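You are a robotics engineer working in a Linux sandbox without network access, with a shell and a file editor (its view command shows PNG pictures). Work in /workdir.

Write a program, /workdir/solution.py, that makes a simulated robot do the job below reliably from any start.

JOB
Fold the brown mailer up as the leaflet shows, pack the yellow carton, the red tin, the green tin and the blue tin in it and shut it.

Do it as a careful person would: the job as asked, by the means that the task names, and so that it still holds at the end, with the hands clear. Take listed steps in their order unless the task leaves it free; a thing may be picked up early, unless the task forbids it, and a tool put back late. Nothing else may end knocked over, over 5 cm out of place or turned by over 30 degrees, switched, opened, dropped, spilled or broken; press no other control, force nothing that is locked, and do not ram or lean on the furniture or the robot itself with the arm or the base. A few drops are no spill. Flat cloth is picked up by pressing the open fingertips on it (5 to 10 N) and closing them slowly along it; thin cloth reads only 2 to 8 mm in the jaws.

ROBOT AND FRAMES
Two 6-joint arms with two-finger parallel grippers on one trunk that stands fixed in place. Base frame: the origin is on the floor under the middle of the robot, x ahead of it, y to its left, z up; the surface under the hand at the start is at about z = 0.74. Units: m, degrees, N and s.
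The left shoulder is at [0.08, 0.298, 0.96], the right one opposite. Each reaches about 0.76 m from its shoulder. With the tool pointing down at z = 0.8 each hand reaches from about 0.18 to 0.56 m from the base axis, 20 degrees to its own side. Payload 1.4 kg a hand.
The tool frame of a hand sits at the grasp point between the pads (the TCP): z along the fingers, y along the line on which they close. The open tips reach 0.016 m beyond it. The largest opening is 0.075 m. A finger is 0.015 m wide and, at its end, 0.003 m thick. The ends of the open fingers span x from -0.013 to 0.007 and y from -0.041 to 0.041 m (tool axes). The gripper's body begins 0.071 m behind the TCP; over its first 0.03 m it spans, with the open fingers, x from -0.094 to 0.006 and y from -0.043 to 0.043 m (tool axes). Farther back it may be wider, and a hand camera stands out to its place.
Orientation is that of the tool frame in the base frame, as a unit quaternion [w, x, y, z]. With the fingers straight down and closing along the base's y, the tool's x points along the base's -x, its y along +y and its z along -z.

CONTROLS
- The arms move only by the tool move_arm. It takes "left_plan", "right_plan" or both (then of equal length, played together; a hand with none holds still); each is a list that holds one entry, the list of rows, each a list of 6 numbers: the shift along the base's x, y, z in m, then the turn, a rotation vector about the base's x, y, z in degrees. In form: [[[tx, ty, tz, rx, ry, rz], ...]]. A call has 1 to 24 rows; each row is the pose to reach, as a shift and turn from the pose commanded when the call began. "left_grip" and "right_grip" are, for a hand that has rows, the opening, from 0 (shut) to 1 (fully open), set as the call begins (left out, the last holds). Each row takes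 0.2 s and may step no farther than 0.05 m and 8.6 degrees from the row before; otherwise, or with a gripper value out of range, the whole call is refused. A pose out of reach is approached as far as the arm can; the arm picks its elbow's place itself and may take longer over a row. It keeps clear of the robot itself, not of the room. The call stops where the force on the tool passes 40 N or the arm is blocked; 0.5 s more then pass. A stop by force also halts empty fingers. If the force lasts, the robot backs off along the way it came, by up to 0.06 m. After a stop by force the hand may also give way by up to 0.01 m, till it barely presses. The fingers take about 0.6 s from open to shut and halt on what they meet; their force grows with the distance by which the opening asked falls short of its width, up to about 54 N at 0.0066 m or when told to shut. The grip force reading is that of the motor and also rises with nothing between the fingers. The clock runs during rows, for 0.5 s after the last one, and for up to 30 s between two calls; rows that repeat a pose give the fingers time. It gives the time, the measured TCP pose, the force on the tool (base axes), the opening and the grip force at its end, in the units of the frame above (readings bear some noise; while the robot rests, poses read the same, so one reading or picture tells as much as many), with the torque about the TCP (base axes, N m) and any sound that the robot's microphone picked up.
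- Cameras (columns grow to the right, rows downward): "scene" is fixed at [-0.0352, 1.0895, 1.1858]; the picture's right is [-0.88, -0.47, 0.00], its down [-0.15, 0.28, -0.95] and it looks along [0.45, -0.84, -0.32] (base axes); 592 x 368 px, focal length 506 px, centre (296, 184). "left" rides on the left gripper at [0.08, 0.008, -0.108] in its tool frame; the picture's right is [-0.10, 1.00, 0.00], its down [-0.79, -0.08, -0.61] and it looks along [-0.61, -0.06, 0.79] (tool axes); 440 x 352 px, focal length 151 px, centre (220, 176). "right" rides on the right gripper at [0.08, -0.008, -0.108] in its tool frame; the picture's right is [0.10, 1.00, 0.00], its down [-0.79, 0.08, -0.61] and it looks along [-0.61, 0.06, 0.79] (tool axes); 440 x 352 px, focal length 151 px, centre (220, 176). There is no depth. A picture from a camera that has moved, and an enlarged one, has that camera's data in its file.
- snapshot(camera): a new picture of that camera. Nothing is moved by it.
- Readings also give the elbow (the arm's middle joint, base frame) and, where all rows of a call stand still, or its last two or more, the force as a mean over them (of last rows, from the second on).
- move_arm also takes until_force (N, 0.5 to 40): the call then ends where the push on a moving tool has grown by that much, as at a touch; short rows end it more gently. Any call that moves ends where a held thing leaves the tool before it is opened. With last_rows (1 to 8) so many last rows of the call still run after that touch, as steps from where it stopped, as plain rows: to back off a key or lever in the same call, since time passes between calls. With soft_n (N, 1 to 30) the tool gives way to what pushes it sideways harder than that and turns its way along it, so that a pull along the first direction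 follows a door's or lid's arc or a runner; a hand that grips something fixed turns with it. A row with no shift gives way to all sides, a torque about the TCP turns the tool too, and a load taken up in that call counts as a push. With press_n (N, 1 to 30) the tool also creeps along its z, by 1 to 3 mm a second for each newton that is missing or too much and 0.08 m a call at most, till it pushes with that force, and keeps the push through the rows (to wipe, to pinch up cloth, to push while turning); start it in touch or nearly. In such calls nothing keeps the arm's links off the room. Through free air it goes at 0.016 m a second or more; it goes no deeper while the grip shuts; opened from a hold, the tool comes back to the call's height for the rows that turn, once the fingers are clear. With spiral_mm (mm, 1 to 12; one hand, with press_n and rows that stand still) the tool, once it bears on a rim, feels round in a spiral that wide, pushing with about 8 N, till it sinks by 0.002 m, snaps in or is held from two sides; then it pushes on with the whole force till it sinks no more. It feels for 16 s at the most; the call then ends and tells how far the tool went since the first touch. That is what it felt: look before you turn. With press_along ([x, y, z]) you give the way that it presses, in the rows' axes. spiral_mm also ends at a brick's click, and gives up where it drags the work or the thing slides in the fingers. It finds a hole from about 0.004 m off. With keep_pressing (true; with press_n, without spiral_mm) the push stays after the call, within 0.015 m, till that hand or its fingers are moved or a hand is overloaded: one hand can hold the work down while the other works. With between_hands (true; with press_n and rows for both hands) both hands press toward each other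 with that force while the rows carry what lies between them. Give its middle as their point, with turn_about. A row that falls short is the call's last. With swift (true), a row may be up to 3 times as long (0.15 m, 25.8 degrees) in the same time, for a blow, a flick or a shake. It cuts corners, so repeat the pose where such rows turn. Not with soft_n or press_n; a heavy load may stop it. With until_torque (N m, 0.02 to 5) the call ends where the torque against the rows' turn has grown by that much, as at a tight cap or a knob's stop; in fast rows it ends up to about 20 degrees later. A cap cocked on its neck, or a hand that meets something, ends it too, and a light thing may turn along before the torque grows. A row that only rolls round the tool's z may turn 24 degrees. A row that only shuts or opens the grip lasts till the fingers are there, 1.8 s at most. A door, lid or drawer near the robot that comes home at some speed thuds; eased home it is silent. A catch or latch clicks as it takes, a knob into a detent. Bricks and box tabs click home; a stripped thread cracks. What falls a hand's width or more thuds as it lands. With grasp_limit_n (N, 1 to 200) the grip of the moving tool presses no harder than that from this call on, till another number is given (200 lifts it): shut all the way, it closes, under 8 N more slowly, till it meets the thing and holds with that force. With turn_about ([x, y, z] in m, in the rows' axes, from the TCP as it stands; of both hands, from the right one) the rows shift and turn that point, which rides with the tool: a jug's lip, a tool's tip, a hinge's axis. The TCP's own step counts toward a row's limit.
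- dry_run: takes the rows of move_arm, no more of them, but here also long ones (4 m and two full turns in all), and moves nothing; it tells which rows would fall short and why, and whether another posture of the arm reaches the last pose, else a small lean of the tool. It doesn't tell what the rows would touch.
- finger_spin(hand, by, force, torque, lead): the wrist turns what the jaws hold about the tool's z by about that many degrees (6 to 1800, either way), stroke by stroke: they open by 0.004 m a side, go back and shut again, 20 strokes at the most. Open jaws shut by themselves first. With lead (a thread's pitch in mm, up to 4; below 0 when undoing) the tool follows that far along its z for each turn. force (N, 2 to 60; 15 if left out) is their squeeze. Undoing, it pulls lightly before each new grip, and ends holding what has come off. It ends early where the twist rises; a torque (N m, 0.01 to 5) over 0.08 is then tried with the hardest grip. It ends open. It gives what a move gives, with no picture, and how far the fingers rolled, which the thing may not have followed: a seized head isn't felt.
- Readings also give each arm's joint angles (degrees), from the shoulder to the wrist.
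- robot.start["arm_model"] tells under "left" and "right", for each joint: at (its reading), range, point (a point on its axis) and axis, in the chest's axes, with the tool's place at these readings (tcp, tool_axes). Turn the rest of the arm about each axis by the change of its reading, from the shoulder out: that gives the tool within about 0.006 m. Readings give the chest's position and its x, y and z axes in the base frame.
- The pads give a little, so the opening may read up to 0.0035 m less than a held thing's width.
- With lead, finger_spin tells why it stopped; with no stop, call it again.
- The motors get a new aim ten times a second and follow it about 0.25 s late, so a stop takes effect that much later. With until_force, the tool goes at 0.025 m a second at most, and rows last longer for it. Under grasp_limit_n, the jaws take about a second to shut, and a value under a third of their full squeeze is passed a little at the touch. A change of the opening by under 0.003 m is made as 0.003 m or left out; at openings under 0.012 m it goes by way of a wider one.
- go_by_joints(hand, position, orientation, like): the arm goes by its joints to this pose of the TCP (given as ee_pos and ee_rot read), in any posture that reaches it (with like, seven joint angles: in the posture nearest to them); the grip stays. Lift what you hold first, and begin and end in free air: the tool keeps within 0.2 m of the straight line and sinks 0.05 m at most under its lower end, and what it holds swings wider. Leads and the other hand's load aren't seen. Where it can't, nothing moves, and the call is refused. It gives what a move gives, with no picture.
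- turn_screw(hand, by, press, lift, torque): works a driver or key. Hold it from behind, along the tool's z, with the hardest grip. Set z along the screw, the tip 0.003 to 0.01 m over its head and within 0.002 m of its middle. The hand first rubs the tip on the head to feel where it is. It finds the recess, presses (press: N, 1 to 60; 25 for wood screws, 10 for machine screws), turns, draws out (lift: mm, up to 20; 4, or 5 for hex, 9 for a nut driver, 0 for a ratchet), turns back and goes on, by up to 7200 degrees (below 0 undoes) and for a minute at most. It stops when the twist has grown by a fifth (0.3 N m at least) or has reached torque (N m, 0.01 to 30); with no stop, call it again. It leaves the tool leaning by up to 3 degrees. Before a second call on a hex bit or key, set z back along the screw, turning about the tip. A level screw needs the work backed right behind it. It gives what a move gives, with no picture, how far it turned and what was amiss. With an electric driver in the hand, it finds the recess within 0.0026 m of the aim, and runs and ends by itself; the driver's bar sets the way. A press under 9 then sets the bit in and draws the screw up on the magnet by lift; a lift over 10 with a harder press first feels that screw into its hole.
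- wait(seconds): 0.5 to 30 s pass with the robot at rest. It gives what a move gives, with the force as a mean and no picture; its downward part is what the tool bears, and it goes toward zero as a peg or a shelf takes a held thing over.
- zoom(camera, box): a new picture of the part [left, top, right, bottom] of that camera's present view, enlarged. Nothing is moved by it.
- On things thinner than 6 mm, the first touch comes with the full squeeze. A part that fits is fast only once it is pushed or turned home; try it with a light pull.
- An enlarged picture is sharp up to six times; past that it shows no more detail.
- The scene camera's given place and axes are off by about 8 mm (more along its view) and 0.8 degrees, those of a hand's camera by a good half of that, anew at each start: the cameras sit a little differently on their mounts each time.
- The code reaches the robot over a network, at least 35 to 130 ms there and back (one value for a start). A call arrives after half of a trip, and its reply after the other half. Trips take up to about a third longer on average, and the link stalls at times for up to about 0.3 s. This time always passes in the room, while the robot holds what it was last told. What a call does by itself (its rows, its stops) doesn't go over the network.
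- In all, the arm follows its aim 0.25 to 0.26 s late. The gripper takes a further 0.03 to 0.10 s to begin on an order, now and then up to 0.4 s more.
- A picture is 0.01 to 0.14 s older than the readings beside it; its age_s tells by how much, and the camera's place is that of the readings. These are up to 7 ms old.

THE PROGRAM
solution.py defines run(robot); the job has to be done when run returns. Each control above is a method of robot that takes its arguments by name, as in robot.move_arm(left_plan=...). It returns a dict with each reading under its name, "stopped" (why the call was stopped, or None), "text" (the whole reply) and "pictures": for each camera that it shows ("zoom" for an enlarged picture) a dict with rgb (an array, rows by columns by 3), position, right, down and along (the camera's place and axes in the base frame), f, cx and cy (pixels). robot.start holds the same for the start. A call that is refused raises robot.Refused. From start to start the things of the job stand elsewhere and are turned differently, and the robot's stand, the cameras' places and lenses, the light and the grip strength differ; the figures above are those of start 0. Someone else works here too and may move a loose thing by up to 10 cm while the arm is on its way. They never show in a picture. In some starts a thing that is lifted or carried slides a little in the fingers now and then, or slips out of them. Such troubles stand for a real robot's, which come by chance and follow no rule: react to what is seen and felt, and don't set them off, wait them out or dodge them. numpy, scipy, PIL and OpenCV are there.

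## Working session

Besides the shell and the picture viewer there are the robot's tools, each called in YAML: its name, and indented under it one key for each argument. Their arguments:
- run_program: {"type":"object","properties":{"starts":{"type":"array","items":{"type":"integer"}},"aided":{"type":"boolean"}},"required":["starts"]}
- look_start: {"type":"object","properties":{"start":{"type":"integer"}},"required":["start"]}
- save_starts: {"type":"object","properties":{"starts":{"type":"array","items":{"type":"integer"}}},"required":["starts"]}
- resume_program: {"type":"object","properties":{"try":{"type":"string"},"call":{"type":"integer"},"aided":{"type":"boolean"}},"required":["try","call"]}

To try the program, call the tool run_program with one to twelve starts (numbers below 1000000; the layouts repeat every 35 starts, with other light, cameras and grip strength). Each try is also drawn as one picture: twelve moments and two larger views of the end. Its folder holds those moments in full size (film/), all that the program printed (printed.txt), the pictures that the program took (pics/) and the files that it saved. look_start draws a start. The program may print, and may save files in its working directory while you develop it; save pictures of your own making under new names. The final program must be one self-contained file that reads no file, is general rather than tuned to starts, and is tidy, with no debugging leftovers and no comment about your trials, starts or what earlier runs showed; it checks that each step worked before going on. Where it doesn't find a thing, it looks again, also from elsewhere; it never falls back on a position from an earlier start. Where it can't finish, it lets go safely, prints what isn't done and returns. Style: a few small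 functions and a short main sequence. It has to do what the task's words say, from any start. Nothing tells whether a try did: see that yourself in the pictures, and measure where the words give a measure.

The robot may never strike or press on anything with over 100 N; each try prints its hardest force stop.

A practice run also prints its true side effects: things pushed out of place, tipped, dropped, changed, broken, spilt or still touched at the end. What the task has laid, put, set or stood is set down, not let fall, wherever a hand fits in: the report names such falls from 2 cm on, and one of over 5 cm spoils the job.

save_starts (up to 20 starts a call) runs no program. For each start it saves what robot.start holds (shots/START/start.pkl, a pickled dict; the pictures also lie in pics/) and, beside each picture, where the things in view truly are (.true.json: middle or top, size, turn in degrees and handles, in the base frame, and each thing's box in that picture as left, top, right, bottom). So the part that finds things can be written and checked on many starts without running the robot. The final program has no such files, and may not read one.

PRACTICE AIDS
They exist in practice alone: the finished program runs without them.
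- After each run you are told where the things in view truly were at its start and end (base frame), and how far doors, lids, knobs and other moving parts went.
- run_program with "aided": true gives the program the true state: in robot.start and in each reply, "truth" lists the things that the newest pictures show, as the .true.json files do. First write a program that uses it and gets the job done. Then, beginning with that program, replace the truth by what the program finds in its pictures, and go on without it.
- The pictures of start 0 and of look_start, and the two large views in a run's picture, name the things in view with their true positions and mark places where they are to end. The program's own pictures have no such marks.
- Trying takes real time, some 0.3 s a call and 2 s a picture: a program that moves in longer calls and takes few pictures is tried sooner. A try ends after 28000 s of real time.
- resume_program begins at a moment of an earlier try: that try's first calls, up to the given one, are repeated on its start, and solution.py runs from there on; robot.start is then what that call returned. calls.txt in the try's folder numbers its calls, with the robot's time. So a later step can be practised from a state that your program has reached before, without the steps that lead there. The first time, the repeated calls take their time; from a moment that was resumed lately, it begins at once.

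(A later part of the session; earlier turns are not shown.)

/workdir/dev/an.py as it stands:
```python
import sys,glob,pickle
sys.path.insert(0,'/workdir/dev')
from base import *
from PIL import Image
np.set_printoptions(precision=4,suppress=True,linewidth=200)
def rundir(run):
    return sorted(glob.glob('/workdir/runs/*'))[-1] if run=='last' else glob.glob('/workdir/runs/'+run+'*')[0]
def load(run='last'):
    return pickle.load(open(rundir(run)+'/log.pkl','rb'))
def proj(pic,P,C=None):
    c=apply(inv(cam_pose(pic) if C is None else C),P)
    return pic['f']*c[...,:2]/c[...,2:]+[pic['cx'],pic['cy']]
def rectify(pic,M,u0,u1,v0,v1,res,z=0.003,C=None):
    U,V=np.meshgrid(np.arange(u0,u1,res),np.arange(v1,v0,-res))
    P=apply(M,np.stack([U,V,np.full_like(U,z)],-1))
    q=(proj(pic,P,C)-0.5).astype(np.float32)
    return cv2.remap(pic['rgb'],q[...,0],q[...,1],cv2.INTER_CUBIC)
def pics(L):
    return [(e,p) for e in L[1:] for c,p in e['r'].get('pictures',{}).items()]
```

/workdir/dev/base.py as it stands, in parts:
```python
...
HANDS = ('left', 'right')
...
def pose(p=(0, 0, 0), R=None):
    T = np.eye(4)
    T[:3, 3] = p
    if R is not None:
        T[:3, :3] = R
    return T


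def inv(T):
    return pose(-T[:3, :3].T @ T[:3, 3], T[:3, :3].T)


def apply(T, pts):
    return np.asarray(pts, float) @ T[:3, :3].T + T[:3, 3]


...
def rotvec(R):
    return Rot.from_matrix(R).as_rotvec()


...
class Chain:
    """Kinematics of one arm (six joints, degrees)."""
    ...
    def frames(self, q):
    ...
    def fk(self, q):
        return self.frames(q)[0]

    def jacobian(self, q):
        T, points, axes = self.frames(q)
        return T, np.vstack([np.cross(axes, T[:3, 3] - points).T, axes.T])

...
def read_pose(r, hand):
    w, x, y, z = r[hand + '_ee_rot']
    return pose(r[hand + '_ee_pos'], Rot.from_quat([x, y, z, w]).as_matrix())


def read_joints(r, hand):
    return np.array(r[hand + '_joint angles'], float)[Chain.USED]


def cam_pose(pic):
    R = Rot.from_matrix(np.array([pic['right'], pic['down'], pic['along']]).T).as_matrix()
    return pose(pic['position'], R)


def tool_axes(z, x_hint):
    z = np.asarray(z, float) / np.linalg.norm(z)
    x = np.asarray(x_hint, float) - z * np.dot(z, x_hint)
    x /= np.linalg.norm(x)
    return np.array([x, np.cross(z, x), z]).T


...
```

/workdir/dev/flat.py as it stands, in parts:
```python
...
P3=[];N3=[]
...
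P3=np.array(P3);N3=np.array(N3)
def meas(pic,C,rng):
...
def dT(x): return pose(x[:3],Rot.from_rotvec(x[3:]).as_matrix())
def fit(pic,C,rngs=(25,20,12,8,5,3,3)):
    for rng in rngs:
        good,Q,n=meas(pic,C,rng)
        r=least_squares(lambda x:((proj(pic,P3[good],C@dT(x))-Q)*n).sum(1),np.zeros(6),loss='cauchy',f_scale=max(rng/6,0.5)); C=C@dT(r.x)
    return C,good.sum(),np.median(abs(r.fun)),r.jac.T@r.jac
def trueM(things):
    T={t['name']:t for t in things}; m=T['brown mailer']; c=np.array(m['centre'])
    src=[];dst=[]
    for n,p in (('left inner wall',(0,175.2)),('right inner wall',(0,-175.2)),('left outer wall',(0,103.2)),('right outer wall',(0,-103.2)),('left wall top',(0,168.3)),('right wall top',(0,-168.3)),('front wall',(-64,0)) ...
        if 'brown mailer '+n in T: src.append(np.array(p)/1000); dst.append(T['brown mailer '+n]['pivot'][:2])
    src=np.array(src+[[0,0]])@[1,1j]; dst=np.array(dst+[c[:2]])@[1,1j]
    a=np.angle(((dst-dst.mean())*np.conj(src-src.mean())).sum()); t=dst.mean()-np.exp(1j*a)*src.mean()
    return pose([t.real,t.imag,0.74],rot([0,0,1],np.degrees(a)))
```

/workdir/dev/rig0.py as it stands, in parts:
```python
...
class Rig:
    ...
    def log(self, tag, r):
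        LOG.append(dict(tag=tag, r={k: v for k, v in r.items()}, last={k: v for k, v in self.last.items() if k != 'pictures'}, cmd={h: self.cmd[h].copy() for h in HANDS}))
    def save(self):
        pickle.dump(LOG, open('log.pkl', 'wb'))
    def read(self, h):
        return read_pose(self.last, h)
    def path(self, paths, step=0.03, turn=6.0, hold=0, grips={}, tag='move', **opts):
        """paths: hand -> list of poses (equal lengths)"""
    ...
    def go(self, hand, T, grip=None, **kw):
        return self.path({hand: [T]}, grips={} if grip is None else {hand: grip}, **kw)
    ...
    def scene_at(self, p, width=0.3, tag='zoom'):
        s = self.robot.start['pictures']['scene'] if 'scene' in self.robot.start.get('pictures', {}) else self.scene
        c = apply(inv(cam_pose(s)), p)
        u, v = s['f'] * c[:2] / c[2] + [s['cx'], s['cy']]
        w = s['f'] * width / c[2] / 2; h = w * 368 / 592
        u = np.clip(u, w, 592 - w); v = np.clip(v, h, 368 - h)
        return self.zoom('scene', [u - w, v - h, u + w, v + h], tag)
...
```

```bash
cd /workdir; cat > dev/t2.py <<'E'
from flat import *
out=pickle.load(open('/tmp/cal.pkl','rb'))
def grav(ch,q):
    T,P,A=ch.frames(q)
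    coms=[P[0],(P[1]+P[2])/2,(P[2]+P[3])/2,(P[3]+P[4])/2,P[5],apply(T,[-0.04,0,-0.08])]; ms=[0,1.4,1.0,0.45,0.4,0.7]
    return np.array([sum(np.dot(A[j],np.cross(coms[k]-P[j],[0,0,-9.81*ms[k]])) for k in range(j,6)) for j in range(6)])
for run,(chs,data) in out.items():
  for h in HANDS:
    D=data[h]; ch=chs[h]
    if len(D)<6: continue
    for d in D: d['g']=grav(ch,d['q'])
    for mode in ('off','off+base','off+grav','off+sign','off+gain','off+cyc'):
        def err(x):
            E=[]
            for d in D:
                dq=x[:6].copy()
                if 'grav' in mode: dq+=x[12:18]*d['g']
                if 'sign' in mode: dq+=x[12:18]*np.tanh(d['g']/0.05)
                if 'gain' in mode: dq+=x[12:18]*(d['q']-ch.at)/57
                if 'cyc' in mode: dq+=x[12:18]*np.sin(np.radians(d['q']))+x[18:24]*np.cos(np.radians(d['q']))
                T=ch.fk(d['q']+dq)@inv(ch.fk(d['q']))@d['T0']
                if 'base' in mode: T=dT(x[12:18]*[.001,.001,.001,.01,.01,.01])@T
                C=T@d['X']@dT(x[6:12]*[.001,.001,.001,.0175,.0175,.0175])
                Tm=d['C']@inv(d['X']);Tp=C@inv(d['X'])
                E.append(np.r_[(Tm[:3,3]-Tp[:3,3])*1000,np.degrees(rotvec(Tm[:3,:3]@Tp[:3,:3].T))])
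            return np.array(E)
        r=least_squares(lambda x:np.r_[(err(x)*[1,1,1,4,4,4]).ravel(),x[:6]/3,x[6:9]/4,x[9:12]/0.4,x[12:]/3],np.zeros(24))
        print(run,h,mode,'rms',np.round(err(r.x).std(0),2),'\n    ',np.round(r.x[:18],2))
E
python3 dev/t2.py
```

```text
006_start3 left off rms [2.43 1.94 1.72 0.29 0.24 0.15] 
     [  1.57  -1.68   3.1   -4.21   3.2    1.75   6.29   3.21 -13.65  -0.14  -0.47  -0.56   0.     0.     0.     0.     0.     0.  ]
006_start3 left off+base rms [0.98 1.24 0.45 0.17 0.14 0.14] 
     [ 0.85  0.11  0.59 -3.15  2.75  1.07  6.13  2.55 -9.92  0.05 -0.42 -0.53 -0.41 -0.78  0.15  0.15 -1.03  0.29]
006_start3 left off+grav rms [2.2  1.86 1.16 0.3  0.29 0.15] 
     [  1.51  -3.57   2.47  -4.07   3.04   1.73   6.34   2.44 -11.49  -0.03  -0.44  -0.54  -0.     0.13   0.18  -0.12   0.68   1.65]
006_start3 left off+sign rms [2.34 1.94 1.74 0.3  0.21 0.16] 
     [  1.56  -0.86   1.52  -4.08   3.09   1.8    6.33   2.86 -13.24  -0.13  -0.48  -0.56  -0.    -0.86   1.52  -0.     0.19   0.6 ]
006_start3 left off+gain rms [1.79 1.32 1.21 0.26 0.32 0.17] 
     [  1.49  -2.38   3.55  -4.72   3.07   1.73   6.59   2.25 -10.59  -0.    -0.4   -0.52   0.49  -0.6   -1.63  -1.06  -0.31  -0.03]
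006_start3 left off+cyc rms [1.63 1.3  1.09 0.25 0.33 0.18] 
     [  1.78  -4.44   5.25  -6.42   1.34   1.79   6.64   2.25 -10.38  -0.03  -0.38  -0.51   0.38   0.66  -1.76   1.05   1.71  -0.05]
006_start3 right off rms [0.89 0.85 0.68 0.17 0.17 0.15] 
     [ 0.67 -0.46  1.14 -1.73  1.66  1.45 -3.57 -5.16  3.3  -0.03 -0.25 -0.06  0.    0.    0.    0.    0.    0.  ]
006_start3 right off+base rms [0.67 0.8  0.39 0.12 0.11 0.14] 
     [-0.82  0.4   0.47 -1.48  1.32  1.05 -3.33 -4.16  2.75  0.08 -0.2  -0.04  0.43  1.3  -1.78 -0.02 -0.99  1.62]
006_start3 right off+grav rms [0.86 0.76 0.53 0.17 0.08 0.15] 
     [ 0.66 -1.4   0.99 -1.64  1.6   1.45 -3.5  -6.    4.75 -0.04 -0.21 -0.04  0.    0.06  0.04  0.25  0.75  0.74]
006_start3 right off+sign rms [0.78 0.87 0.73 0.14 0.13 0.15] 
     [ 0.66 -0.27  0.55 -2.07  1.57  1.48 -3.53 -5.59  3.88 -0.06 -0.22 -0.04 -0.   -0.27  0.55  0.49  0.19  0.31]
006_start3 right off+gain rms [0.75 0.69 0.61 0.17 0.08 0.14] 
     [ 0.69 -0.67  1.41 -2.05  1.63  1.49 -3.3  -5.29  4.2  -0.02 -0.21 -0.04 -0.41 -0.15 -0.53 -0.47 -0.45 -0.09]
006_start3 right off+cyc rms [0.71 0.69 0.6  0.14 0.09 0.14] 
     [ 2.15 -1.09  1.81 -1.69  0.15  1.47 -3.27 -5.25  4.17 -0.02 -0.19 -0.03 -1.15  0.05 -0.5  -0.42  1.51 -0.07]
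006_start5 left off rms [1.09 2.55 2.2  0.23 0.17 0.12] 
     [-1.2   1.56 -2.96  5.13  0.53  0.24 -0.22 -3.07  7.45  0.08  0.3   0.24  0.    0.    0.    0.    0.    0.  ]
006_start5 left off+base rms [0.66 1.2  1.22 0.13 0.14 0.11] 
     [-2.7   0.8  -1.25  4.53  0.32  0.99  0.77 -0.95  3.76 -0.12  0.19  0.11  3.41  6.22 -3.95  0.29 -0.59 -4.06]
006_start5 left off+grav rms [0.84 2.17 1.49 0.32 0.27 0.11] 
     [-1.1   2.26 -5.24  4.61  0.64  0.35 -0.04 -2.29  6.58  0.04  0.23  0.18  0.   -0.05  0.42  0.77 -0.2  -1.13]
006_start5 left off+sign rms [1.07 2.5  2.13 0.18 0.2  0.12] 
     [-1.24  0.71 -1.47  2.59  0.43  0.08 -0.21 -3.49  8.05  0.1   0.35  0.28  0.    0.71 -1.47  2.59  0.18 -1.05]
006_start5 left off+gain rms [0.93 2.29 2.1  0.24 0.22 0.15] 
     [-1.27  2.   -3.29  4.93  0.4   0.14  0.03 -2.82  6.14 -0.07  0.28  0.21 -0.47 -0.41  0.02 -0.48 -0.09  0.04]
006_start5 left off+cyc rms [0.76 1.87 1.52 0.26 0.29 0.2 ] 
     [-1.73  2.52 -1.85  2.63 -2.92  0.13  0.32 -2.24  5.78 -0.04  0.3   0.22 -0.23 -0.9  -1.53  1.24  3.44  0.16]
```

```bash
cd /workdir; cat > dev/t2.py <<'E'
from flat import *
out=pickle.load(open('/tmp/cal.pkl','rb'))
def grav(ch,q):
    T,P,A=ch.frames(q)
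    coms=[P[0],(P[1]+P[2])/2,(P[2]+P[3])/2,(P[3]+P[4])/2,P[5],apply(T,[-0.04,0,-0.08])]; ms=[0,1.4,1.0,0.45,0.4,0.7]
    return np.array([sum(np.dot(A[j],np.cross(coms[k]-P[j],[0,0,-9.81*ms[k]])) for k in range(j,6)) for j in range(6)])
for run,(chs,data) in out.items():
  for h in HANDS:
    D=data[h]; ch=chs[h]
    if len(D)<6: continue
    # linear model: y = (dp mm, dw deg)
    Y=[];B={k:[] for k in ('off','offp','tool','toolr','base','baser','grav','link','sign')}
    for d in D:
        T,J=ch.jacobian(d['q']); _,P,A=ch.frames(d['q']); g=grav(ch,d['q'])
        Tm=d['C']@inv(d['X']); Y.append(np.r_[(Tm[:3,3]-d['T0'][:3,3])*1000,np.degrees(rotvec(Tm[:3,:3]@d['T0'][:3,:3].T))])
        Jd=J*np.array([17.45]*3+[1]*3)[:,None]; R=T[:3,:3]; Z=np.zeros((3,3))
        B['off'].append(Jd/1*2); B['offp'].append(Jd*np.array([1,1,1,0,0,0])[:,None]*2); B['tool'].append(np.vstack([R,Z])*6); B['toolr'].append(np.vstack([Z,R])*0.4)
        B['base'].append(np.vstack([np.eye(3),Z])*6); B['baser'].append(np.vstack([np.cross(np.eye(3),T[:3,3]-P[0]).T*17.45,np.eye(3)])*1)
        B['grav'].append(Jd*g*0.3); B['sign'].append(Jd*np.tanh(g/0.05)*0.3)
        B['link'].append(np.vstack([np.array([P[2]-P[1],P[3]-P[2]]).T*20,np.zeros((3,2))]))
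    Y=np.array(Y); W=np.array([1,1,1,5,5,5])/0.6
    for mode in ('off tool toolr','off tool toolr base','off tool toolr baser','off tool toolr offp','off tool toolr link','off tool toolr base grav','off tool toolr base baser','off tool toolr base sign','off tool toolr base baser grav sign link offp'):
        X=np.concatenate([np.array(B[k]) for k in mode.split()],2)
        def sol(idx):
            A=(X[idx]*W[:,None]).reshape(-1,X.shape[2]); return np.linalg.solve(A.T@A+np.eye(X.shape[2]),A.T@(Y[idx]*W).ravel())
        loo=np.array([Y[i]-X[i]@sol([j for j in range(len(Y)) if j!=i]) for i in range(len(Y))]); x=sol(list(range(len(Y))))
        print(run[-1],h,mode.ljust(46),np.round(np.sqrt((loo**2).mean(0)),2))
        if mode=='off tool toolr base': print('      ',np.round(x*np.r_[[2]*6,[6]*3,[.4]*3,[6]*3],2))
E
python3 dev/t2.py
```

```text
3 left off tool toolr                                 [3.37 2.39 2.1  0.3  0.35 0.23]
3 left off tool toolr base                            [1.04 1.62 1.03 0.19 0.16 0.15]
       [  0.63  -0.58   0.59  -3.01   2.98   1.12   3.74   5.11  -9.71   0.68   0.15  -0.06 -11.49  -2.83   0.05]
3 left off tool toolr baser                           [3.35 2.32 1.9  0.31 0.33 0.2 ]
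3 left off tool toolr offp                            [1.85 1.74 1.82 0.19 0.16 0.15]
3 left off tool toolr link                            [1.35 1.99 1.23 0.29 0.28 0.22]
3 left off tool toolr base grav                       [1.04 1.53 0.96 0.18 0.11 0.15]
3 left off tool toolr base baser                      [1.1  1.53 0.69 0.19 0.15 0.15]
3 left off tool toolr base sign                       [0.92 1.6  1.   0.16 0.15 0.15]
3 left off tool toolr base baser grav sign link offp  [0.72 1.23 0.61 0.13 0.13 0.15]
3 right off tool toolr                                 [1.06 0.96 0.75 0.19 0.19 0.17]
3 right off tool toolr base                            [0.77 1.02 0.64 0.17 0.11 0.16]
       [ 0.11 -0.11  0.49 -1.48  1.6   1.01  1.59 -3.95  4.71  0.2   0.08  0.05 -4.18  2.68 -1.3 ]
3 right off tool toolr baser                           [1.06 0.9  0.58 0.14 0.2  0.16]
3 right off tool toolr offp                            [0.94 0.82 0.8  0.17 0.11 0.16]
3 right off tool toolr link                            [0.98 0.84 0.65 0.19 0.18 0.17]
3 right off tool toolr base grav                       [0.78 0.92 0.61 0.15 0.07 0.16]
3 right off tool toolr base baser                      [0.8  0.96 0.48 0.14 0.13 0.16]
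3 right off tool toolr base sign                       [0.76 1.   0.64 0.13 0.12 0.17]
3 right off tool toolr base baser grav sign link offp  [0.74 0.81 0.48 0.08 0.07 0.16]
5 left off tool toolr                                 [2.91 3.46 2.73 0.29 0.23 0.18]
5 left off tool toolr base                            [1.77 2.45 2.65 0.15 0.2  0.13]
       [-0.36  0.45 -1.41  4.81  0.62  0.89 -1.66  0.89  3.5  -0.24 -0.13 -0.04  9.45  0.93 -3.66]
5 left off tool toolr baser                           [2.91 3.5  2.62 0.29 0.27 0.19]
5 left off tool toolr offp                            [3.   3.37 2.74 0.14 0.16 0.13]
5 left off tool toolr link                            [3.41 3.06 2.79 0.28 0.22 0.16]
5 left off tool toolr base grav                       [1.73 2.47 2.01 0.14 0.21 0.12]
5 left off tool toolr base baser                      [1.51 2.22 1.21 0.1  0.22 0.17]
5 left off tool toolr base sign                       [1.72 2.46 2.7  0.12 0.15 0.12]
5 left off tool toolr base baser grav sign link offp  [0.73 2.13 1.01 0.1  0.1  0.14]
```

```bash
cd /workdir; cat > dev/t2.py <<'E'
from flat import *
for run in ('006_start3','006_start5'):
    L=load(run); M=trueM(L[0]['r']['truth']); st=L[0]['r']
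    chs={h:Chain(st['arm_model'][h],np.array(st['chest position'])) for h in HANDS}
    data={h:[] for h in HANDS}
    for i,e in enumerate(L):
        if e['r'].get('stopped'): break
        if e['tag']=='cal':
            h,pic=next(iter(e['r']['pictures'].items())); C0=cam_pose(pic)
            C,n,err,H=fit(pic,inv(M)@C0); good,Q,nn=meas(pic,C,3); T0=read_pose(e['last'],h)
            data[h].append(dict(pic=pic,C=C,P=P3[good],Q=Q,n=nn,q=read_joints(e['last'],h),T0=T0,X=inv(T0)@C0))
    for h,D in data.items():
        if not D: continue
        def rp(d,C,k):
            c=apply(inv(C),d['P']); xy=c[:,:2]/c[:,2:]; xy=xy*(1+k[3]*0.01*(xy**2).sum(1))[:,None]
            return ((d['pic']['f']*(1+k[0]*0.01)*xy+[220+k[1],176+k[2]]-d['Q'])*d['n']).sum(1)
        r=least_squares(lambda x:np.concatenate([rp(d,d['C']@dT(x[4+6*j:][:6]*0.001),x) for j,d in enumerate(D)]),np.zeros(4+6*len(D)),loss='cauchy',f_scale=0.3,max_nfev=10)
        print(run,h,D[0]['pic']['f'],'intr',r.x[:4],np.median(abs(r.fun)))
        k=r.x[:4]; ch=chs[h]
        for j,d in enumerate(D): d['C2']=M@d['C']@dT(r.x[4+6*j:][:6]*0.001); d['F0']=inv(ch.fk(d['q']))@d['T0']
        sc=np.array([.001]*3+[.01745]*3)
        for mode in ('','base','base baser'):
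            def err(x):
                E=[]
                for d in D:
                    T=ch.fk(d['q']+x[:6])@d['F0']
                    if 'baser' in mode: T=pose(ch.point[0])@dT(x[12:18]*sc*[0,0,0,1,1,1])@pose(-ch.point[0])@T
                    if 'base' in mode: T=pose(x[12:15]/1000)@T
                    Tp=T@dT(x[6:12]*sc); Tm=d['C2']@inv(d['X'])
                    E.append(np.r_[(Tm[:3,3]-Tp[:3,3])*1000,np.degrees(rotvec(Tm[:3,:3]@Tp[:3,:3].T))])
                return np.array(E)
            r=least_squares(lambda x:np.r_[(err(x)*[1,1,1,5,5,5]/0.5).ravel(),x[:6]/3,x[6:9]/8,x[9:12]/0.4,x[12:15]/8,x[15:]/1],np.zeros(18))
            print('  ',mode,'rms',np.round(err(r.x).std(0),2),np.round(r.x[:18],1))
E
python3 dev/t2.py; python3 - <<'E'
import sys; sys.path.insert(0,'/workdir/dev')
from an import *
L=load('006_start3')
ims=[next(iter(e['r']['pictures'].values()))['rgb'] for e in L if e['tag'].startswith('tips')]
Image.fromarray(np.hstack(ims)).save('/tmp/a.png')
E
```

```text
006_start3 left 151.2 intr [-0.0314  0.0509  0.3416 -0.1909] 0.12565530223529564
    rms [2.51 1.99 1.87 0.26 0.22 0.16] [  1.6  -1.7   3.3  -4.6   3.2   1.9   4.7   5.6 -13.4   0.7  -0.1  -0.    0.    0.    0.    0.    0.    0. ]
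   base rms [0.94 1.31 0.89 0.16 0.12 0.15] [  0.6  -0.4   0.7  -3.2   3.    1.1   3.5   5.4  -9.6   0.7   0.1  -0.  -11.1  -2.6   0.8   0.    0.    0. ]
   base baser rms [1.   1.23 0.52 0.16 0.11 0.15] [  0.6   0.1   0.6  -3.2   2.8   1.2   3.3   5.7  -9.8   0.7   0.   -0.  -10.7  -2.    0.7   0.1  -0.6  -0.1]
006_start3 right 151.2 intr [-0.2539  0.0396  0.1089 -0.1526] 0.12752064647362224
    rms [0.9  0.97 0.65 0.15 0.14 0.13] [ 0.6 -0.5  1.2 -1.8  1.7  1.5  1.1 -4.2  6.3  0.2 -0.1  0.   0.   0.   0.   0.   0.   0. ]
   base rms [0.63 0.9  0.54 0.13 0.08 0.13] [ 0.1 -0.1  0.4 -1.4  1.6  1.   0.9 -3.8  5.1  0.2  0.   0.  -4.2  2.7 -1.5  0.   0.   0. ]
   base baser rms [0.65 0.84 0.4  0.11 0.09 0.12] [ 0.1  0.4  0.4 -1.4  1.3  1.1  0.8 -3.8  5.2  0.2  0.   0.  -3.7  2.5 -1.9  0.  -0.6  0. ]
006_start5 left 151.2 intr [-0.5041  0.2664  0.3063 -0.277 ] 0.11826914421860932
    rms [2.44 2.78 2.67 0.25 0.3  0.19] [-1.1  2.4 -3.4  4.7  0.9  0.4 -1.9  0.4  4.3 -0.3  0.  -0.   0.   0.   0.   0.   0.   0. ]
   base rms [1.31 1.59 1.71 0.14 0.23 0.19] [-0.4  0.3 -1.3  4.7  0.8  1.1 -1.8  1.   1.2 -0.2 -0.1  0.  11.4 -0.7 -7.4  0.   0.   0. ]
   base baser rms [1.24 1.47 0.83 0.17 0.22 0.17] [-0.2  0.3 -1.1  4.6  0.1  1.4 -2.4  1.4  1.  -0.2 -0.1  0.  12.9  0.7 -7.6  0.6 -0.5  0. ]
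```

View /tmp/a.png

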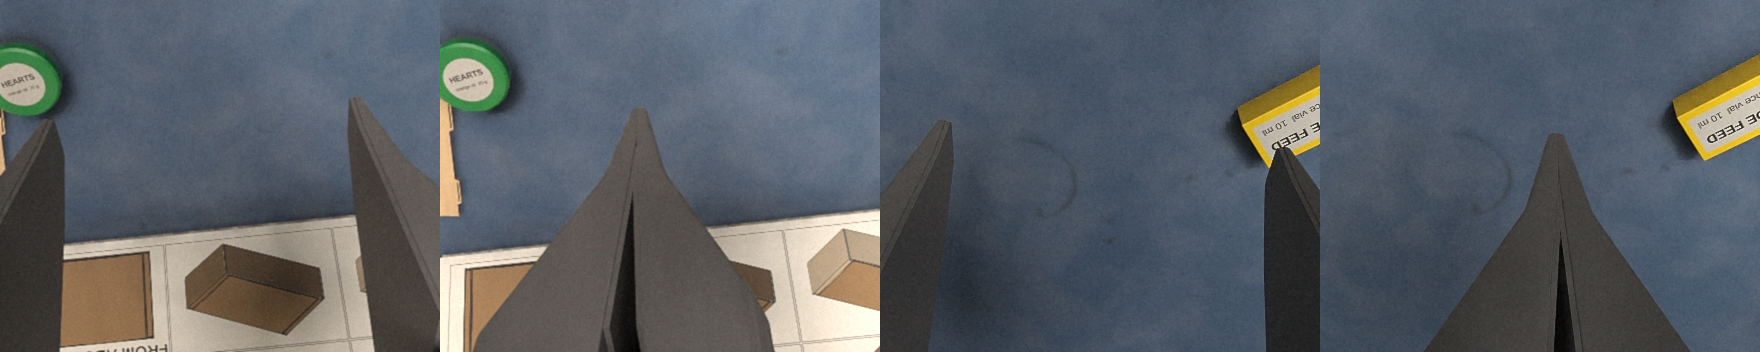

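```bash
cd /workdir; mkdir -p src; cat > src/10_geometry.py <<'E'
import cv2
import numpy as np
from scipy.ndimage import map_coordinates
from scipy.optimize import least_squares
from scipy.spatial.transform import Rotation

SIDE = {'left': 1, 'right': -1}
OTHER = {'left': 'right', 'right': 'left'}
TABLE = 0.74
X, Y, Z = np.eye(3)


class Failed(Exception):
    """A step could not be done."""


# ---------------------------------------------------------------- geometry

def unit(v):
    v = np.asarray(v, float)
    return v / np.maximum(np.linalg.norm(v, axis=-1, keepdims=True), 1e-12)


def dot(a, b):
    return (a * b).sum(-1)


def sind(deg):
    return np.sin(np.radians(deg))


def cosd(deg):
    return np.cos(np.radians(deg))


def angle(y, x):
    return np.degrees(np.arctan2(y, x))


def rot(axis, deg):
    return Rotation.from_rotvec(unit(axis) * np.radians(deg)).as_matrix()


def rotvec(R):
    return Rotation.from_matrix(R).as_rotvec(degrees=True)


def pose(p=(0, 0, 0), R=np.eye(3)):
    p, R = np.asarray(p, float), np.asarray(R, float)
    T = np.zeros(np.broadcast_shapes(p.shape[:-1], R.shape[:-2]) + (4, 4))
    T[..., :3, :3], T[..., :3, 3], T[..., 3, 3] = R, p, 1
    return T


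def small(x):
    """A pose from a shift in mm and a rotation vector in degrees."""
    return pose(np.asarray(x[:3]) / 1000, cv2.Rodrigues(np.radians(np.asarray(x[3:6], float)))[0])


def inv(T):
    R = np.swapaxes(T[..., :3, :3], -1, -2)
    return pose(-(R @ T[..., :3, 3:])[..., 0], R)


def apply(T, points):
    return np.asarray(points, float) @ T[:3, :3].T + T[:3, 3]


def turn_about(point, axis, deg):
    R = cv2.Rodrigues(unit(axis) * np.radians(deg))[0]
    return pose(point - R @ point, R)


def offset(A, B):
    """Shift (m) and turn (degrees) that lead from pose A to pose B."""
    return np.r_[B[:3, 3] - A[:3, 3], rotvec(B[:3, :3] @ A[:3, :3].T)]


def shifted(A, step):
    return pose(A[:3, 3] + step[:3], cv2.Rodrigues(np.radians(step[3:]))[0] @ A[:3, :3])


def distance(A, B):
    step = offset(A, B)
    return np.linalg.norm(step[:3]), np.linalg.norm(step[3:])


def on_table(x, y, yaw):
    return pose([x, y, TABLE], rot(Z, yaw))


def axes(z, x_hint):
    z = unit(z)
    x = unit(x_hint - z * dot(z, x_hint)[..., None])
    return np.stack([x, np.cross(z, x), z], -1)


DOWN = axes(-Z, -X)


# ---------------------------------------------------------------- arm kinematics

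UPPER_ARM, FOREARM, FOREARM_BEND, WRIST_LINK = 0.264, 0.2522, 13.78, 0.074
WRIST = np.array([-0.0441, 0, -0.1665])
JOINT_RANGE = np.array([[-148, 173], [-88, 118], [2, 175], [-88, 88], [2, 178], [-118, 118]], float)


def arm_plane(side, swing):
    heading = -side * swing[..., None]
    return cosd(heading) * X + sind(heading) * Y, cosd(heading) * Y - sind(heading) * X


def forward(side, q):
    """Tool pose, and shoulder, elbow, wrist joint and wrist centre, for joint angles q."""
    out, across = arm_plane(side, q[..., 0])
    pitch = np.cumsum(q[..., 1:4], -1) - [0, FOREARM_BEND, 0]
    links = [sind(pitch[..., i, None]) * out + cosd(pitch[..., i, None]) * Z for i in range(3)]
    joints = [np.array([0.06, 0.3 * side, 0.96]) + 0.02 * out]
    for link, length in zip(links, (UPPER_ARM, FOREARM, WRIST_LINK)):
        joints.append(joints[-1] + length * link)
    z = sind(q[..., 4, None]) * links[2] - side * cosd(q[..., 4, None]) * across
    level = np.cross(across, links[2])
    R = axes(z, cosd(q[..., 5, None]) * level - side * sind(q[..., 5, None]) * np.cross(z, level))
    return pose(joints[-1] - R @ WRIST, R), np.stack(joints, -2)


def inverse(side, T):
    """Joint angles for tool poses T; out of reach shows as an elbow angle below its range."""
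    x, z = T[..., :3, 0], T[..., :3, 2]
    wrist = T[..., :3, 3] + T[..., :3, :3] @ WRIST - [0.06, 0.3 * side, 0.96]
    swing = -side * angle(wrist[..., 1], wrist[..., 0])
    out, across = arm_plane(side, np.asarray(swing))
    link = unit(z - across * dot(z, across)[..., None])
    level = np.cross(across, link)
    joint = wrist - WRIST_LINK * link - 0.02 * out
    bend = (dot(joint, joint) - UPPER_ARM ** 2 - FOREARM ** 2) / (2 * UPPER_ARM * FOREARM)
    elbow = np.degrees(np.arccos(np.clip(bend, -1, 1)))
    lift = angle(dot(joint, out), joint[..., 2]) - angle(FOREARM * sind(elbow), UPPER_ARM + FOREARM * cosd(elbow))
    elbow = elbow + FOREARM_BEND - 300 * np.maximum(bend - 0.97, 0)
    pitch = angle(dot(link, out), link[..., 2]) % 360
    return np.stack([swing, lift, elbow, pitch - lift - elbow, angle(dot(z, link), -side * dot(z, across)),
                     angle(-side * dot(x, np.cross(z, level)), dot(x, level))], -1)


def joint_room(q):
    """Degrees left to the nearest joint limit."""
    return np.minimum(q - JOINT_RANGE[:, 0], JOINT_RANGE[:, 1] - q).min(-1)
E
cat > dev/t2.py <<'E'
import pickle,glob
exec(open('/workdir/src/10_geometry.py').read())
np.set_printoptions(precision=2,suppress=True,linewidth=200)
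L=pickle.load(open('/workdir/runs/006_start3/log.pkl','rb'))
for h in SIDE:
    E=[];E2=[]
    for e in L:
        r=e['last']; q=np.array(r[h+'_joint angles'])[[0,1,3,4,5,6]]; w,x,y,z=r[h+'_ee_rot']; T=pose(r[h+'_ee_pos'],Rotation.from_quat([x,y,z,w]).as_matrix())
        F,J=forward(SIDE[h],q); o=offset(F,T); E.append(np.r_[T[:3,:3].T@o[:3]*1000,o[3:],(J[1]-r[h+'_elbow'])*1000]); E2.append(np.r_[inverse(SIDE[h],T)-q,inverse(SIDE[h],F)-q])
    print(np.mean(E,0),np.std(E,0)); print(np.mean(E2,0),np.abs(E2).max(0))
E
python3 dev/t2.py
```

```text
[-0.14  0.19 -0.18  0.   -0.01  0.02 -0.03  0.1   0.3 ] [0.17 0.28 0.22 0.05 0.06 0.06 0.27 0.2  0.4 ]
[-0.04  0.03 -0.08  0.05 -0.   -0.02  0.   -0.   -0.    0.    0.    0.  ] [0.11 0.13 0.23 0.16 0.1  0.14 0.   0.   0.   0.   0.   0.  ]
[-0.14 -0.05 -0.04 -0.01  0.04 -0.02 -0.07 -0.16  0.25] [0.2  0.16 0.15 0.05 0.06 0.05 0.25 0.2  0.28]
[ 0.01  0.06 -0.07  0.06  0.02  0.02  0.   -0.   -0.   -0.    0.    0.  ] [0.07 0.17 0.2  0.24 0.1  0.13 0.   0.   0.   0.   0.   0.  ]
```

```bash
cd /workdir; cat > src/20_mailer.py <<'E'


# ---------------------------------------------------------------- the mailer as a tree of hinged panels

CARD = 0.0028


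class Panel:
    """A convex piece of the flat blank (mm; x runs from front to lid, y to the left), hinged along its first edge."""

    def __init__(self, parent, outline, creases=(0,), mirror=(1, 1)):
        self.parent, self.creases = parent, creases
        self.outline = np.c_[np.array(outline) * mirror / 1000, np.full(len(outline), CARD / 2)]
        self.edges = np.roll(self.outline, -1, 0) - self.outline
        normals = unit(np.cross(self.edges, Z))
        self.normals = normals * np.sign(dot(normals, self.outline - self.outline.mean(0)))[:, None]
        self.hinge = self.outline[:2].mean(0)
        self.out = -self.normals[0]
        self.axis = np.cross(self.out, Z)

    def beyond(self, points):
        """How far points of the flat blank lie outside the outline (negative within)."""
        return (points @ self.normals.T - dot(self.normals, self.outline)).max(-1)


def blank():
    wall = [(64, -100), (64, 100), (128.6, 100), (128.6, -100)]
    ear = [(127.3, 100), (66.8, 100), (67.5, 157), (70, 160.3), (111.5, 160.3), (125.5, 134)]
    tuck = [(253.3, -88), (253.3, 88), (296, 88), (308.5, 82.5), (313.8, 70), (313.8, -70), (308.5, -82.5), (296, -88)]
    wing = [(248.7, 91.6), (130.5, 91.6), (140, 114.6), (160, 133.6), (185, 148.4), (229, 148.4)]
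    panels = {
        'base': Panel(None, [(-64, -103.2), (-64, 103.2), (64, 103.2), (64, -103.2)], (0, 1, 2, 3)),
        'front': Panel('base', wall, (0, 1, 3), (-1, 1)),
        'back': Panel('base', wall, (0, 1, 2, 3)),
        'lid': Panel('back', [(128.6, -91.6), (128.6, 91.6), (253.3, 91.6), (253.3, -91.6)], (0, 1, 2, 3)),
        'tuck': Panel('lid', tuck)}
    for name, s in SIDE.items():
        panels.update({
            name + ' front ear': Panel('front', ear, mirror=(-1, s)),
            name + ' back ear': Panel('back', ear, mirror=(1, s)),
            name + ' wing': Panel('lid', wing, mirror=(1, s)),
            name + ' outer': Panel('base', [(-65.3, 103.2), (65.3, 103.2), (65.3, 168.3), (-65.3, 168.3)], (0, 2), (1, s)),
            name + ' top': Panel(name + ' outer', [(-62, 168.3), (62, 168.3), (62, 175.2), (-62, 175.2)], (0, 2), (1, s)),
            name + ' inner': Panel(name + ' top', [(-61.7, 175.2), (61.7, 175.2), (58.8, 238.5), (-58.8, 238.5)],
                                   mirror=(1, s))})
    return panels


PANELS = blank()
HINGES = list(PANELS)[1:]


def lineage(name):
    return [name] + lineage(PANELS[name].parent) if name != 'base' else []


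class Mailer:
    """Where the mailer stands and how far each crease is folded (degrees)."""

    def __init__(self, place, angles=None):
        self.place = place
        self.angles = dict.fromkeys(HINGES, 0.0) | (angles or {})
        self.frames = {'base': place}
        for name in HINGES:
            panel = PANELS[name]
            self.frames[name] = self.frames[panel.parent] @ turn_about(panel.hinge, panel.axis, self.angles[name])

    def folded(self, angles):
        return Mailer(self.place, self.angles | angles)

    def point(self, name, along, out, above=0.0):
        """A point of a panel: along its hinge, out from it, and above its inner face."""
        panel = PANELS[name]
        return apply(self.frames[name], panel.hinge + along * np.abs(panel.axis) + out * panel.out + above * Z)

    def way(self, name, vector):
        return self.frames[name][:3, :3] @ vector

    def clearance(self, points, names=PANELS):
        """Distance from the points to the nearest of these panels."""
        least = np.full(points.shape[:-1], np.inf)
        for name in names:
            local = apply(inv(self.frames[name]), points)
            least = np.minimum(least, np.hypot(np.maximum(PANELS[name].beyond(local), 0), local[..., 2] - CARD / 2))
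        return least - CARD / 2

    def hits(self, eye, points):
        """For each panel, where rays from the eye meet it: 1 at the given points, infinite for a miss."""
        shares = []
        for name, panel in PANELS.items():
            back = inv(self.frames[name])
            start, ray = apply(back, eye), (points - eye) @ back[:3, :3].T
            share = (CARD / 2 - start[2]) / (ray[:, 2] + 1e-12)
            shares.append(np.where((share > 0) & (panel.beyond(start + share[:, None] * ray) < 0), share, np.inf))
        return np.array(shares).T


def edge_samples():
    """Points along all panel edges: panel number, place, outward normal, and whether the edge is a crease."""
    rows = []
    for number, panel in enumerate(PANELS.values()):
        for i, (start, edge, normal) in enumerate(zip(panel.outline, panel.edges, panel.normals)):
            length = np.linalg.norm(edge)
            for step in np.arange(0.004, length - 0.003, 0.004):
                p = start + edge * step / length
                notch, tab = p[0] < -0.128 and abs(p[1]) < 0.013, abs(p[1]) > 0.238 and 0.019 < abs(p[0]) < 0.05
                if not notch and not tab:
                    rows.append((number, p, normal, i in panel.creases))
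    return [np.array(column) for column in zip(*rows)]


EDGE_PANEL, EDGE_POINT, EDGE_NORMAL, EDGE_CREASE = edge_samples()
CARRIES = np.array([[hinge in lineage(name) for hinge in HINGES] for name in PANELS])
E
cat > src/30_vision.py <<'E'


# ---------------------------------------------------------------- seeing the mailer

def stated_pose(picture):
    R = Rotation.from_matrix(np.array([picture['right'], picture['down'], picture['along']]).T).as_matrix()
    return pose(picture['position'], R)


class View:
    """A picture, the best guess of its camera's pose, and the doubt of that guess (mm, degrees)."""

    def __init__(self, picture, camera=None, doubt=(15, 4)):
        self.guess = self.camera = stated_pose(picture) if camera is None else camera
        self.doubt = np.repeat(doubt, 3)
        self.f, self.centre = picture['f'], np.array([picture['cx'], picture['cy']]) - 0.5
        self.rgb = cv2.GaussianBlur(picture['rgb'].astype(np.float32), (0, 0), 0.7)
        red, _, blue = np.moveaxis(self.rgb, -1, 0)
        self.warmth = (red - blue) / (red + blue + 10)
        self.tone = red - 0.5 * blue

    def project(self, points):
        local = apply(inv(self.camera), points)
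        return self.f * local[..., :2] / np.maximum(local[..., 2:], 1e-3) + self.centre

    def rays(self, pixels):
        flat = (np.asarray(pixels, float) - self.centre) / self.f
        return np.concatenate([flat, np.ones_like(flat[..., :1])], -1) @ self.camera[:3, :3].T

    def on_level(self, pixels, height):
        rays = self.rays(pixels)
        return self.camera[:3, 3] + rays * (height - self.camera[2, 3]) / np.minimum(rays[..., 2:], -1e-3)

    @staticmethod
    def sample(image, pixels, outside=np.nan):
        return map_coordinates(image, [pixels[..., 1], pixels[..., 0]], order=1, cval=outside)


def outline_in(view, mailer):
    """The mailer's edge points that stand against the background in this view, with their normals in the picture."""
    frames, eye = np.array(list(mailer.frames.values()))[EDGE_PANEL], view.camera[:3, 3]
    points = (frames[:, :3, :3] @ EDGE_POINT[..., None])[..., 0] + frames[:, :3, 3]
    out, face = (frames[:, :3, :3] @ EDGE_NORMAL[..., None])[..., 0], frames[:, :3, 2]
    across = unit(np.cross(np.cross(out, face), points - eye))
    across *= np.sign(dot(across, out))[:, None]
    points = points + CARD / 2 * np.where(EDGE_CREASE[:, None], across, face * np.sign(dot(face, eye - points))[:, None])
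    pixels = view.project(points)
    good = (apply(inv(view.camera), points)[:, 2] > 0.03) & np.isfinite(view.sample(view.tone, pixels))
    good[good] = np.isinf(mailer.hits(eye, (points + 0.002 * across)[good]).min(1))
    good[good] = np.isfinite(mailer.hits(eye, (points - 0.004 * across)[good]).min(1))
    along = unit(view.project(points + 0.001 * np.cross(out, face)) - pixels)
    normals = along[:, ::-1] * [1, -1]
    normals *= np.sign(dot(normals, view.project(points + 0.001 * across) - pixels))[:, None]
    return points[good], normals[good], EDGE_PANEL[good]


def edge_misses(view, points, normals, reach):
    """How far along its normal the edge of the card lies from each point (pixels; not a number where none shows)."""
    steps = np.linspace(-reach, reach, 61)
    line = view.project(points)[:, None] + steps[:, None] * normals[:, None]

    def read(image, shift):
        return view.sample(image, line + shift * normals[:, None])

    card_ends = (read(view.warmth, -3) > 0.1) & (read(view.warmth, 4) < -0.06)
    drop = np.nan_to_num(np.where(card_ends, read(view.tone, -1) - read(view.tone, 1), 0))
    best = (drop * (1 - 0.3 * (steps / reach) ** 2)).argmax(1)
    return np.where((drop.max(1) > 10) & (best > 0) & (best < 60), steps[best], np.nan)


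def edge_rows(view, mailer, reach):
    """Misses of the outline, and how they change with the mailer's place, its creases and the camera's pose."""
    points, normals, panels = outline_in(view, mailer)
    misses = edge_misses(view, points, normals, reach)
    points, normals, panels, misses = (a[np.isfinite(misses)] for a in (points, normals, panels, misses))
    local = apply(inv(view.camera), points)
    pull = np.c_[normals, -dot(normals, local[:, :2]) / local[:, 2]] * view.f / local[:, 2:] @ view.camera[:3, :3].T

    def turning(centre, axis):
        return np.radians(dot(pull, np.cross(axis, points - centre)))

    columns = [pull[:, 0] / 1000, pull[:, 1] / 1000, turning(mailer.place[:3, 3], Z)]
    columns += [turning(mailer.point(name, 0, 0), mailer.way(name, PANELS[name].axis)) * CARRIES[panels, i]
                for i, name in enumerate(HINGES)]
    camera = np.c_[-pull / 1000, np.array([-turning(view.camera[:3, 3], axis) for axis in (X, Y, Z)]).T]
    return misses, np.array(columns).T, camera


def fit_mailer(views, guess, loose=None, slide=(5, 2), reaches=(16, 16, 10, 10, 6, 4, 3, 3)):
    """Fit the mailer and the cameras to the edges in the views.

    loose gives the doubt of crease angles (degrees), slide that of the place (mm, degrees).
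    Returns the mailer, with the doubt that is left and the number of edge points that agree.
    """
    doubt = np.r_[slide[0], slide[0], slide[1], [(loose or {}).get(name, 0.01) for name in HINGES],
                  np.ravel([view.doubt for view in views])]
    own, x, mailer = 3 + len(HINGES), np.zeros(len(doubt)), guess
    for reach in reaches:
        firmness, push, agree = np.diag(doubt ** -2.0), -x / doubt ** 2, 0
        for i, view in enumerate(views):
            misses, shape, camera = edge_rows(view, mailer, reach)
            rows = np.zeros((len(misses), len(x)))
            rows[:, :own], rows[:, own + 6 * i:own + 6 * i + 6] = shape, camera
            scatter, step = max(reach / 4, 0.6), np.zeros(len(x))
            for _ in range(4):
                weights = 0.3 / (scatter ** 2 + (misses - rows @ step) ** 2)
                step = np.linalg.solve(np.diag(doubt ** -2.0) + rows.T * weights @ rows, rows.T @ (weights * misses))
            firmness, push = firmness + rows.T * weights @ rows, push + rows.T @ (weights * misses)
            agree += (np.abs(misses) < 1).sum()
        x += np.linalg.solve(firmness, push)
        mailer = Mailer(shifted(guess.place, np.r_[x[:2] / 1000, 0, 0, 0, x[2]]),
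                        {name: guess.angles[name] + change for name, change in zip(HINGES, x[3:])})
        for view, change in zip(views, x[own:].reshape(-1, 6)):
            view.camera = shifted(view.guess, np.r_[change[:3] / 1000, change[3:]])
    left = np.sqrt(np.diag(np.linalg.inv(firmness)))
    mailer.doubt, mailer.agree = dict(zip(['x', 'y', 'yaw'] + HINGES, left)), agree
    return mailer


def find_blank(views, yaws=np.arange(-180, 180, 4)):
    """Rough place of the flat blank: the best match of its shape with brown on blue in the views."""
    cell = 0.005
    grid = np.stack(np.meshgrid(np.arange(-0.3, 1.1, cell), np.arange(-0.7, 0.7, cell), TABLE, indexing='ij'), -1)[:, :, 0]
    evidence = 0
    for view in views:
        warmth = view.sample(view.warmth, view.project(grid), 0)
        evidence = evidence + (warmth > 0.14) * 1.0 - (warmth < -0.1)
    span = np.arange(-68, 69) * cell
    around = np.stack(np.meshgrid(span, span, 0, indexing='ij'), -1)[:, :, 0]
    beyond = np.min([panel.beyond(around) for panel in PANELS.values()], 0)
    shape = np.where(beyond < 0.001, 1, np.where(beyond < 0.04, -1, 0)).astype(np.float32)
    best = (-np.inf,)
    for yaw in yaws:
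        turned = cv2.warpAffine(shape, cv2.getRotationMatrix2D((68, 68), float(yaw), 1), shape.shape)
        _, score, _, (j, i) = cv2.minMaxLoc(cv2.matchTemplate(evidence.astype(np.float32), turned, cv2.TM_CCORR))
        best = max(best, (score, *grid[i + 68, j + 68, :2], yaw))
    return Mailer(on_table(*best[1:])), best[0] / (shape != 0).sum()
E
cat > dev/lib.py <<'E'
import glob,pickle,json,sys,os
for f in sorted(glob.glob('/workdir/src/*.py')): exec(open(f).read())
from PIL import Image
np.set_printoptions(precision=2,suppress=True,linewidth=200)
def rundir(run):
    return sorted(glob.glob('/workdir/runs/*'))[-1] if run=='last' else glob.glob('/workdir/runs/'+run+'*')[0]
def load(run='last'):
    return pickle.load(open(rundir(run)+'/log.pkl','rb'))
def shot(s):
    d=pickle.load(open(f'/workdir/shots/{s}/start.pkl','rb')); T={}
    for c in ('scene','left','right'):
        for t in json.load(open(f'/workdir/shots/{s}/pics/000_{c}.true.json'))['things']: T[t['name']]=t
    return d,T
def xyyaw(T): return np.array([T[0,3]*1000,T[1,3]*1000,angle(T[1,0],T[0,0])])
E
cat > dev/t2.py <<'E'
from lib import *
import time
for s in range(20):
    d,T=shot(s); m=T['brown mailer']; true=np.array([m['centre'][0]*1000,m['centre'][1]*1000,m['yaw']+90])
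    t=time.time()
    V=[View(d['pictures'][c]) for c in ('left','right','scene')]
    M,sc=find_blank(V); o=[]
    for v in V:
        M1,s1=find_blank([v],xyyaw(M.place)[2]+np.arange(-12,13,2))
        F=fit_mailer([v],M1,slide=(.01,.01),reaches=(8,8,6,4,3,3)); o.append((round(s1,2),int(F.agree)))
    print(s,xyyaw(M.place)-true,round(sc,2),o,round(time.time()-t,1),T.get('leaflet',{}).get('centre'),T.get('leaflet',{}).get('size'),T.get('leaflet',{}).get('yaw'))
E
python3 dev/t2.py
```

```text
0 [ 1.  0. -1.] 2.22 [(np.float64(0.76), 297), (np.float64(0.77), 282), (np.float64(0.78), 296)] 0.5 None None None
1 [ 4. -8.  1.] 1.97 [(np.float64(0.77), 268), (np.float64(0.47), 190), (np.float64(0.86), 344)] 0.4 None None None
2 [ 11. -12.   0.] 1.74 [(np.float64(0.69), 258), (np.float64(0.72), 251), (np.float64(0.53), 206)] 0.4 None None None
3 [-14.  -4.   0.] 2.1 [(np.float64(0.69), 291), (np.float64(0.79), 301), (np.float64(0.74), 294)] 0.4 None None None
4 [-4. 11.  0.] 1.85 [(np.float64(0.66), 225), (np.float64(0.62), 189), (np.float64(0.84), 302)] 0.4 None None None
5 [-3.  0. -4.] 1.76 [(np.float64(0.58), 282), (np.float64(0.73), 267), (np.float64(0.79), 345)] 0.4 None None None
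6 [3. 6. 3.] 2.16 [(np.float64(0.74), 254), (np.float64(0.67), 283), (np.float64(0.86), 326)] 0.4 None None None
7 [ 2. 11.  0.] 1.38 [(np.float64(0.36), 220), (np.float64(0.73), 274), (np.float64(0.65), 261)] 0.4 None None None
8 [-11.   6.  -1.] 1.93 [(np.float64(0.81), 309), (np.float64(0.73), 307), (np.float64(0.61), 226)] 0.4 None None None
9 [-16.   0.  -1.] 2.02 [(np.float64(0.76), 265), (np.float64(0.71), 273), (np.float64(0.71), 226)] 0.4 None None None
10 [6. 0. 4.] 1.97 [(np.float64(0.75), 269), (np.float64(0.77), 283), (np.float64(0.83), 300)] 0.4 None None None
11 [-11.  -2.   0.] 2.2 [(np.float64(0.69), 251), (np.float64(0.72), 257), (np.float64(0.84), 317)] 0.4 None None None
12 [-1.  6.  0.] 2.06 [(np.float64(0.75), 288), (np.float64(0.78), 284), (np.float64(0.77), 254)] 0.4 None None None
13 [-5.  4. -4.] 1.52 [(np.float64(0.79), 264), (np.float64(0.27), 148), (np.float64(0.73), 255)] 0.4 None None None
14 [8. 2. 2.] 2.11 [(np.float64(0.83), 302), (np.float64(0.71), 282), (np.float64(0.8), 271)] 0.4 None None None
15 [-1.  6. -3.] 2.32 [(np.float64(0.8), 283), (np.float64(0.81), 304), (np.float64(0.9), 350)] 0.4 None None None
16 [12. 11. -1.] 1.86 [(np.float64(0.69), 219), (np.float64(0.67), 274), (np.float64(0.61), 213)] 0.4 None None None
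17 [11. -1.  4.] 1.87 [(np.float64(0.62), 278), (np.float64(0.61), 237), (np.float64(0.85), 332)] 0.4 None None None
18 [14. -9.  2.] 2.21 [(np.float64(0.72), 288), (np.float64(0.79), 303), (np.float64(0.82), 306)] 0.4 None None None
19 [11.  0.  0.] 1.85 [(np.float64(0.69), 288), (np.float64(0.8), 301), (np.float64(0.78), 307)] 0.4 None None None
```

```bash
cd /workdir; cat > dev/e1.py <<'E'
def run(robot):
    g = Rig(robot)
    try:
        s=robot.start['pictures']['scene']; P=np.array([0.30,0.50,0.90])
        ray=P+[0,0,0.04]-s['position']; ray/=np.linalg.norm(ray)
        z=np.array([0,0,-1.])-ray*(-ray[2]); z/=np.linalg.norm(z)
        g.go('left', pose([0.3,0.45,0.98],DOWN))
        for xh,grip in ((np.cross(ray,z),0.6),(-ray,0.0),(-ray,0.6),(ray,0.0)):
            if xh[0]>0.7: xh=-xh
            T=pose(P,tool_axes(z,xh))
            g.go('left',T,grip=grip,hold=4)
            p=g.scene_at(apply(T,[-0.02,0,-0.085]),0.40)
            p=g.scene_at(apply(T,[-0.01,0,-0.025]),0.17)
    finally:
        g.save()
E
cat dev/base.py dev/rig0.py dev/e1.py > solution.py
```

```text
(no output)
```

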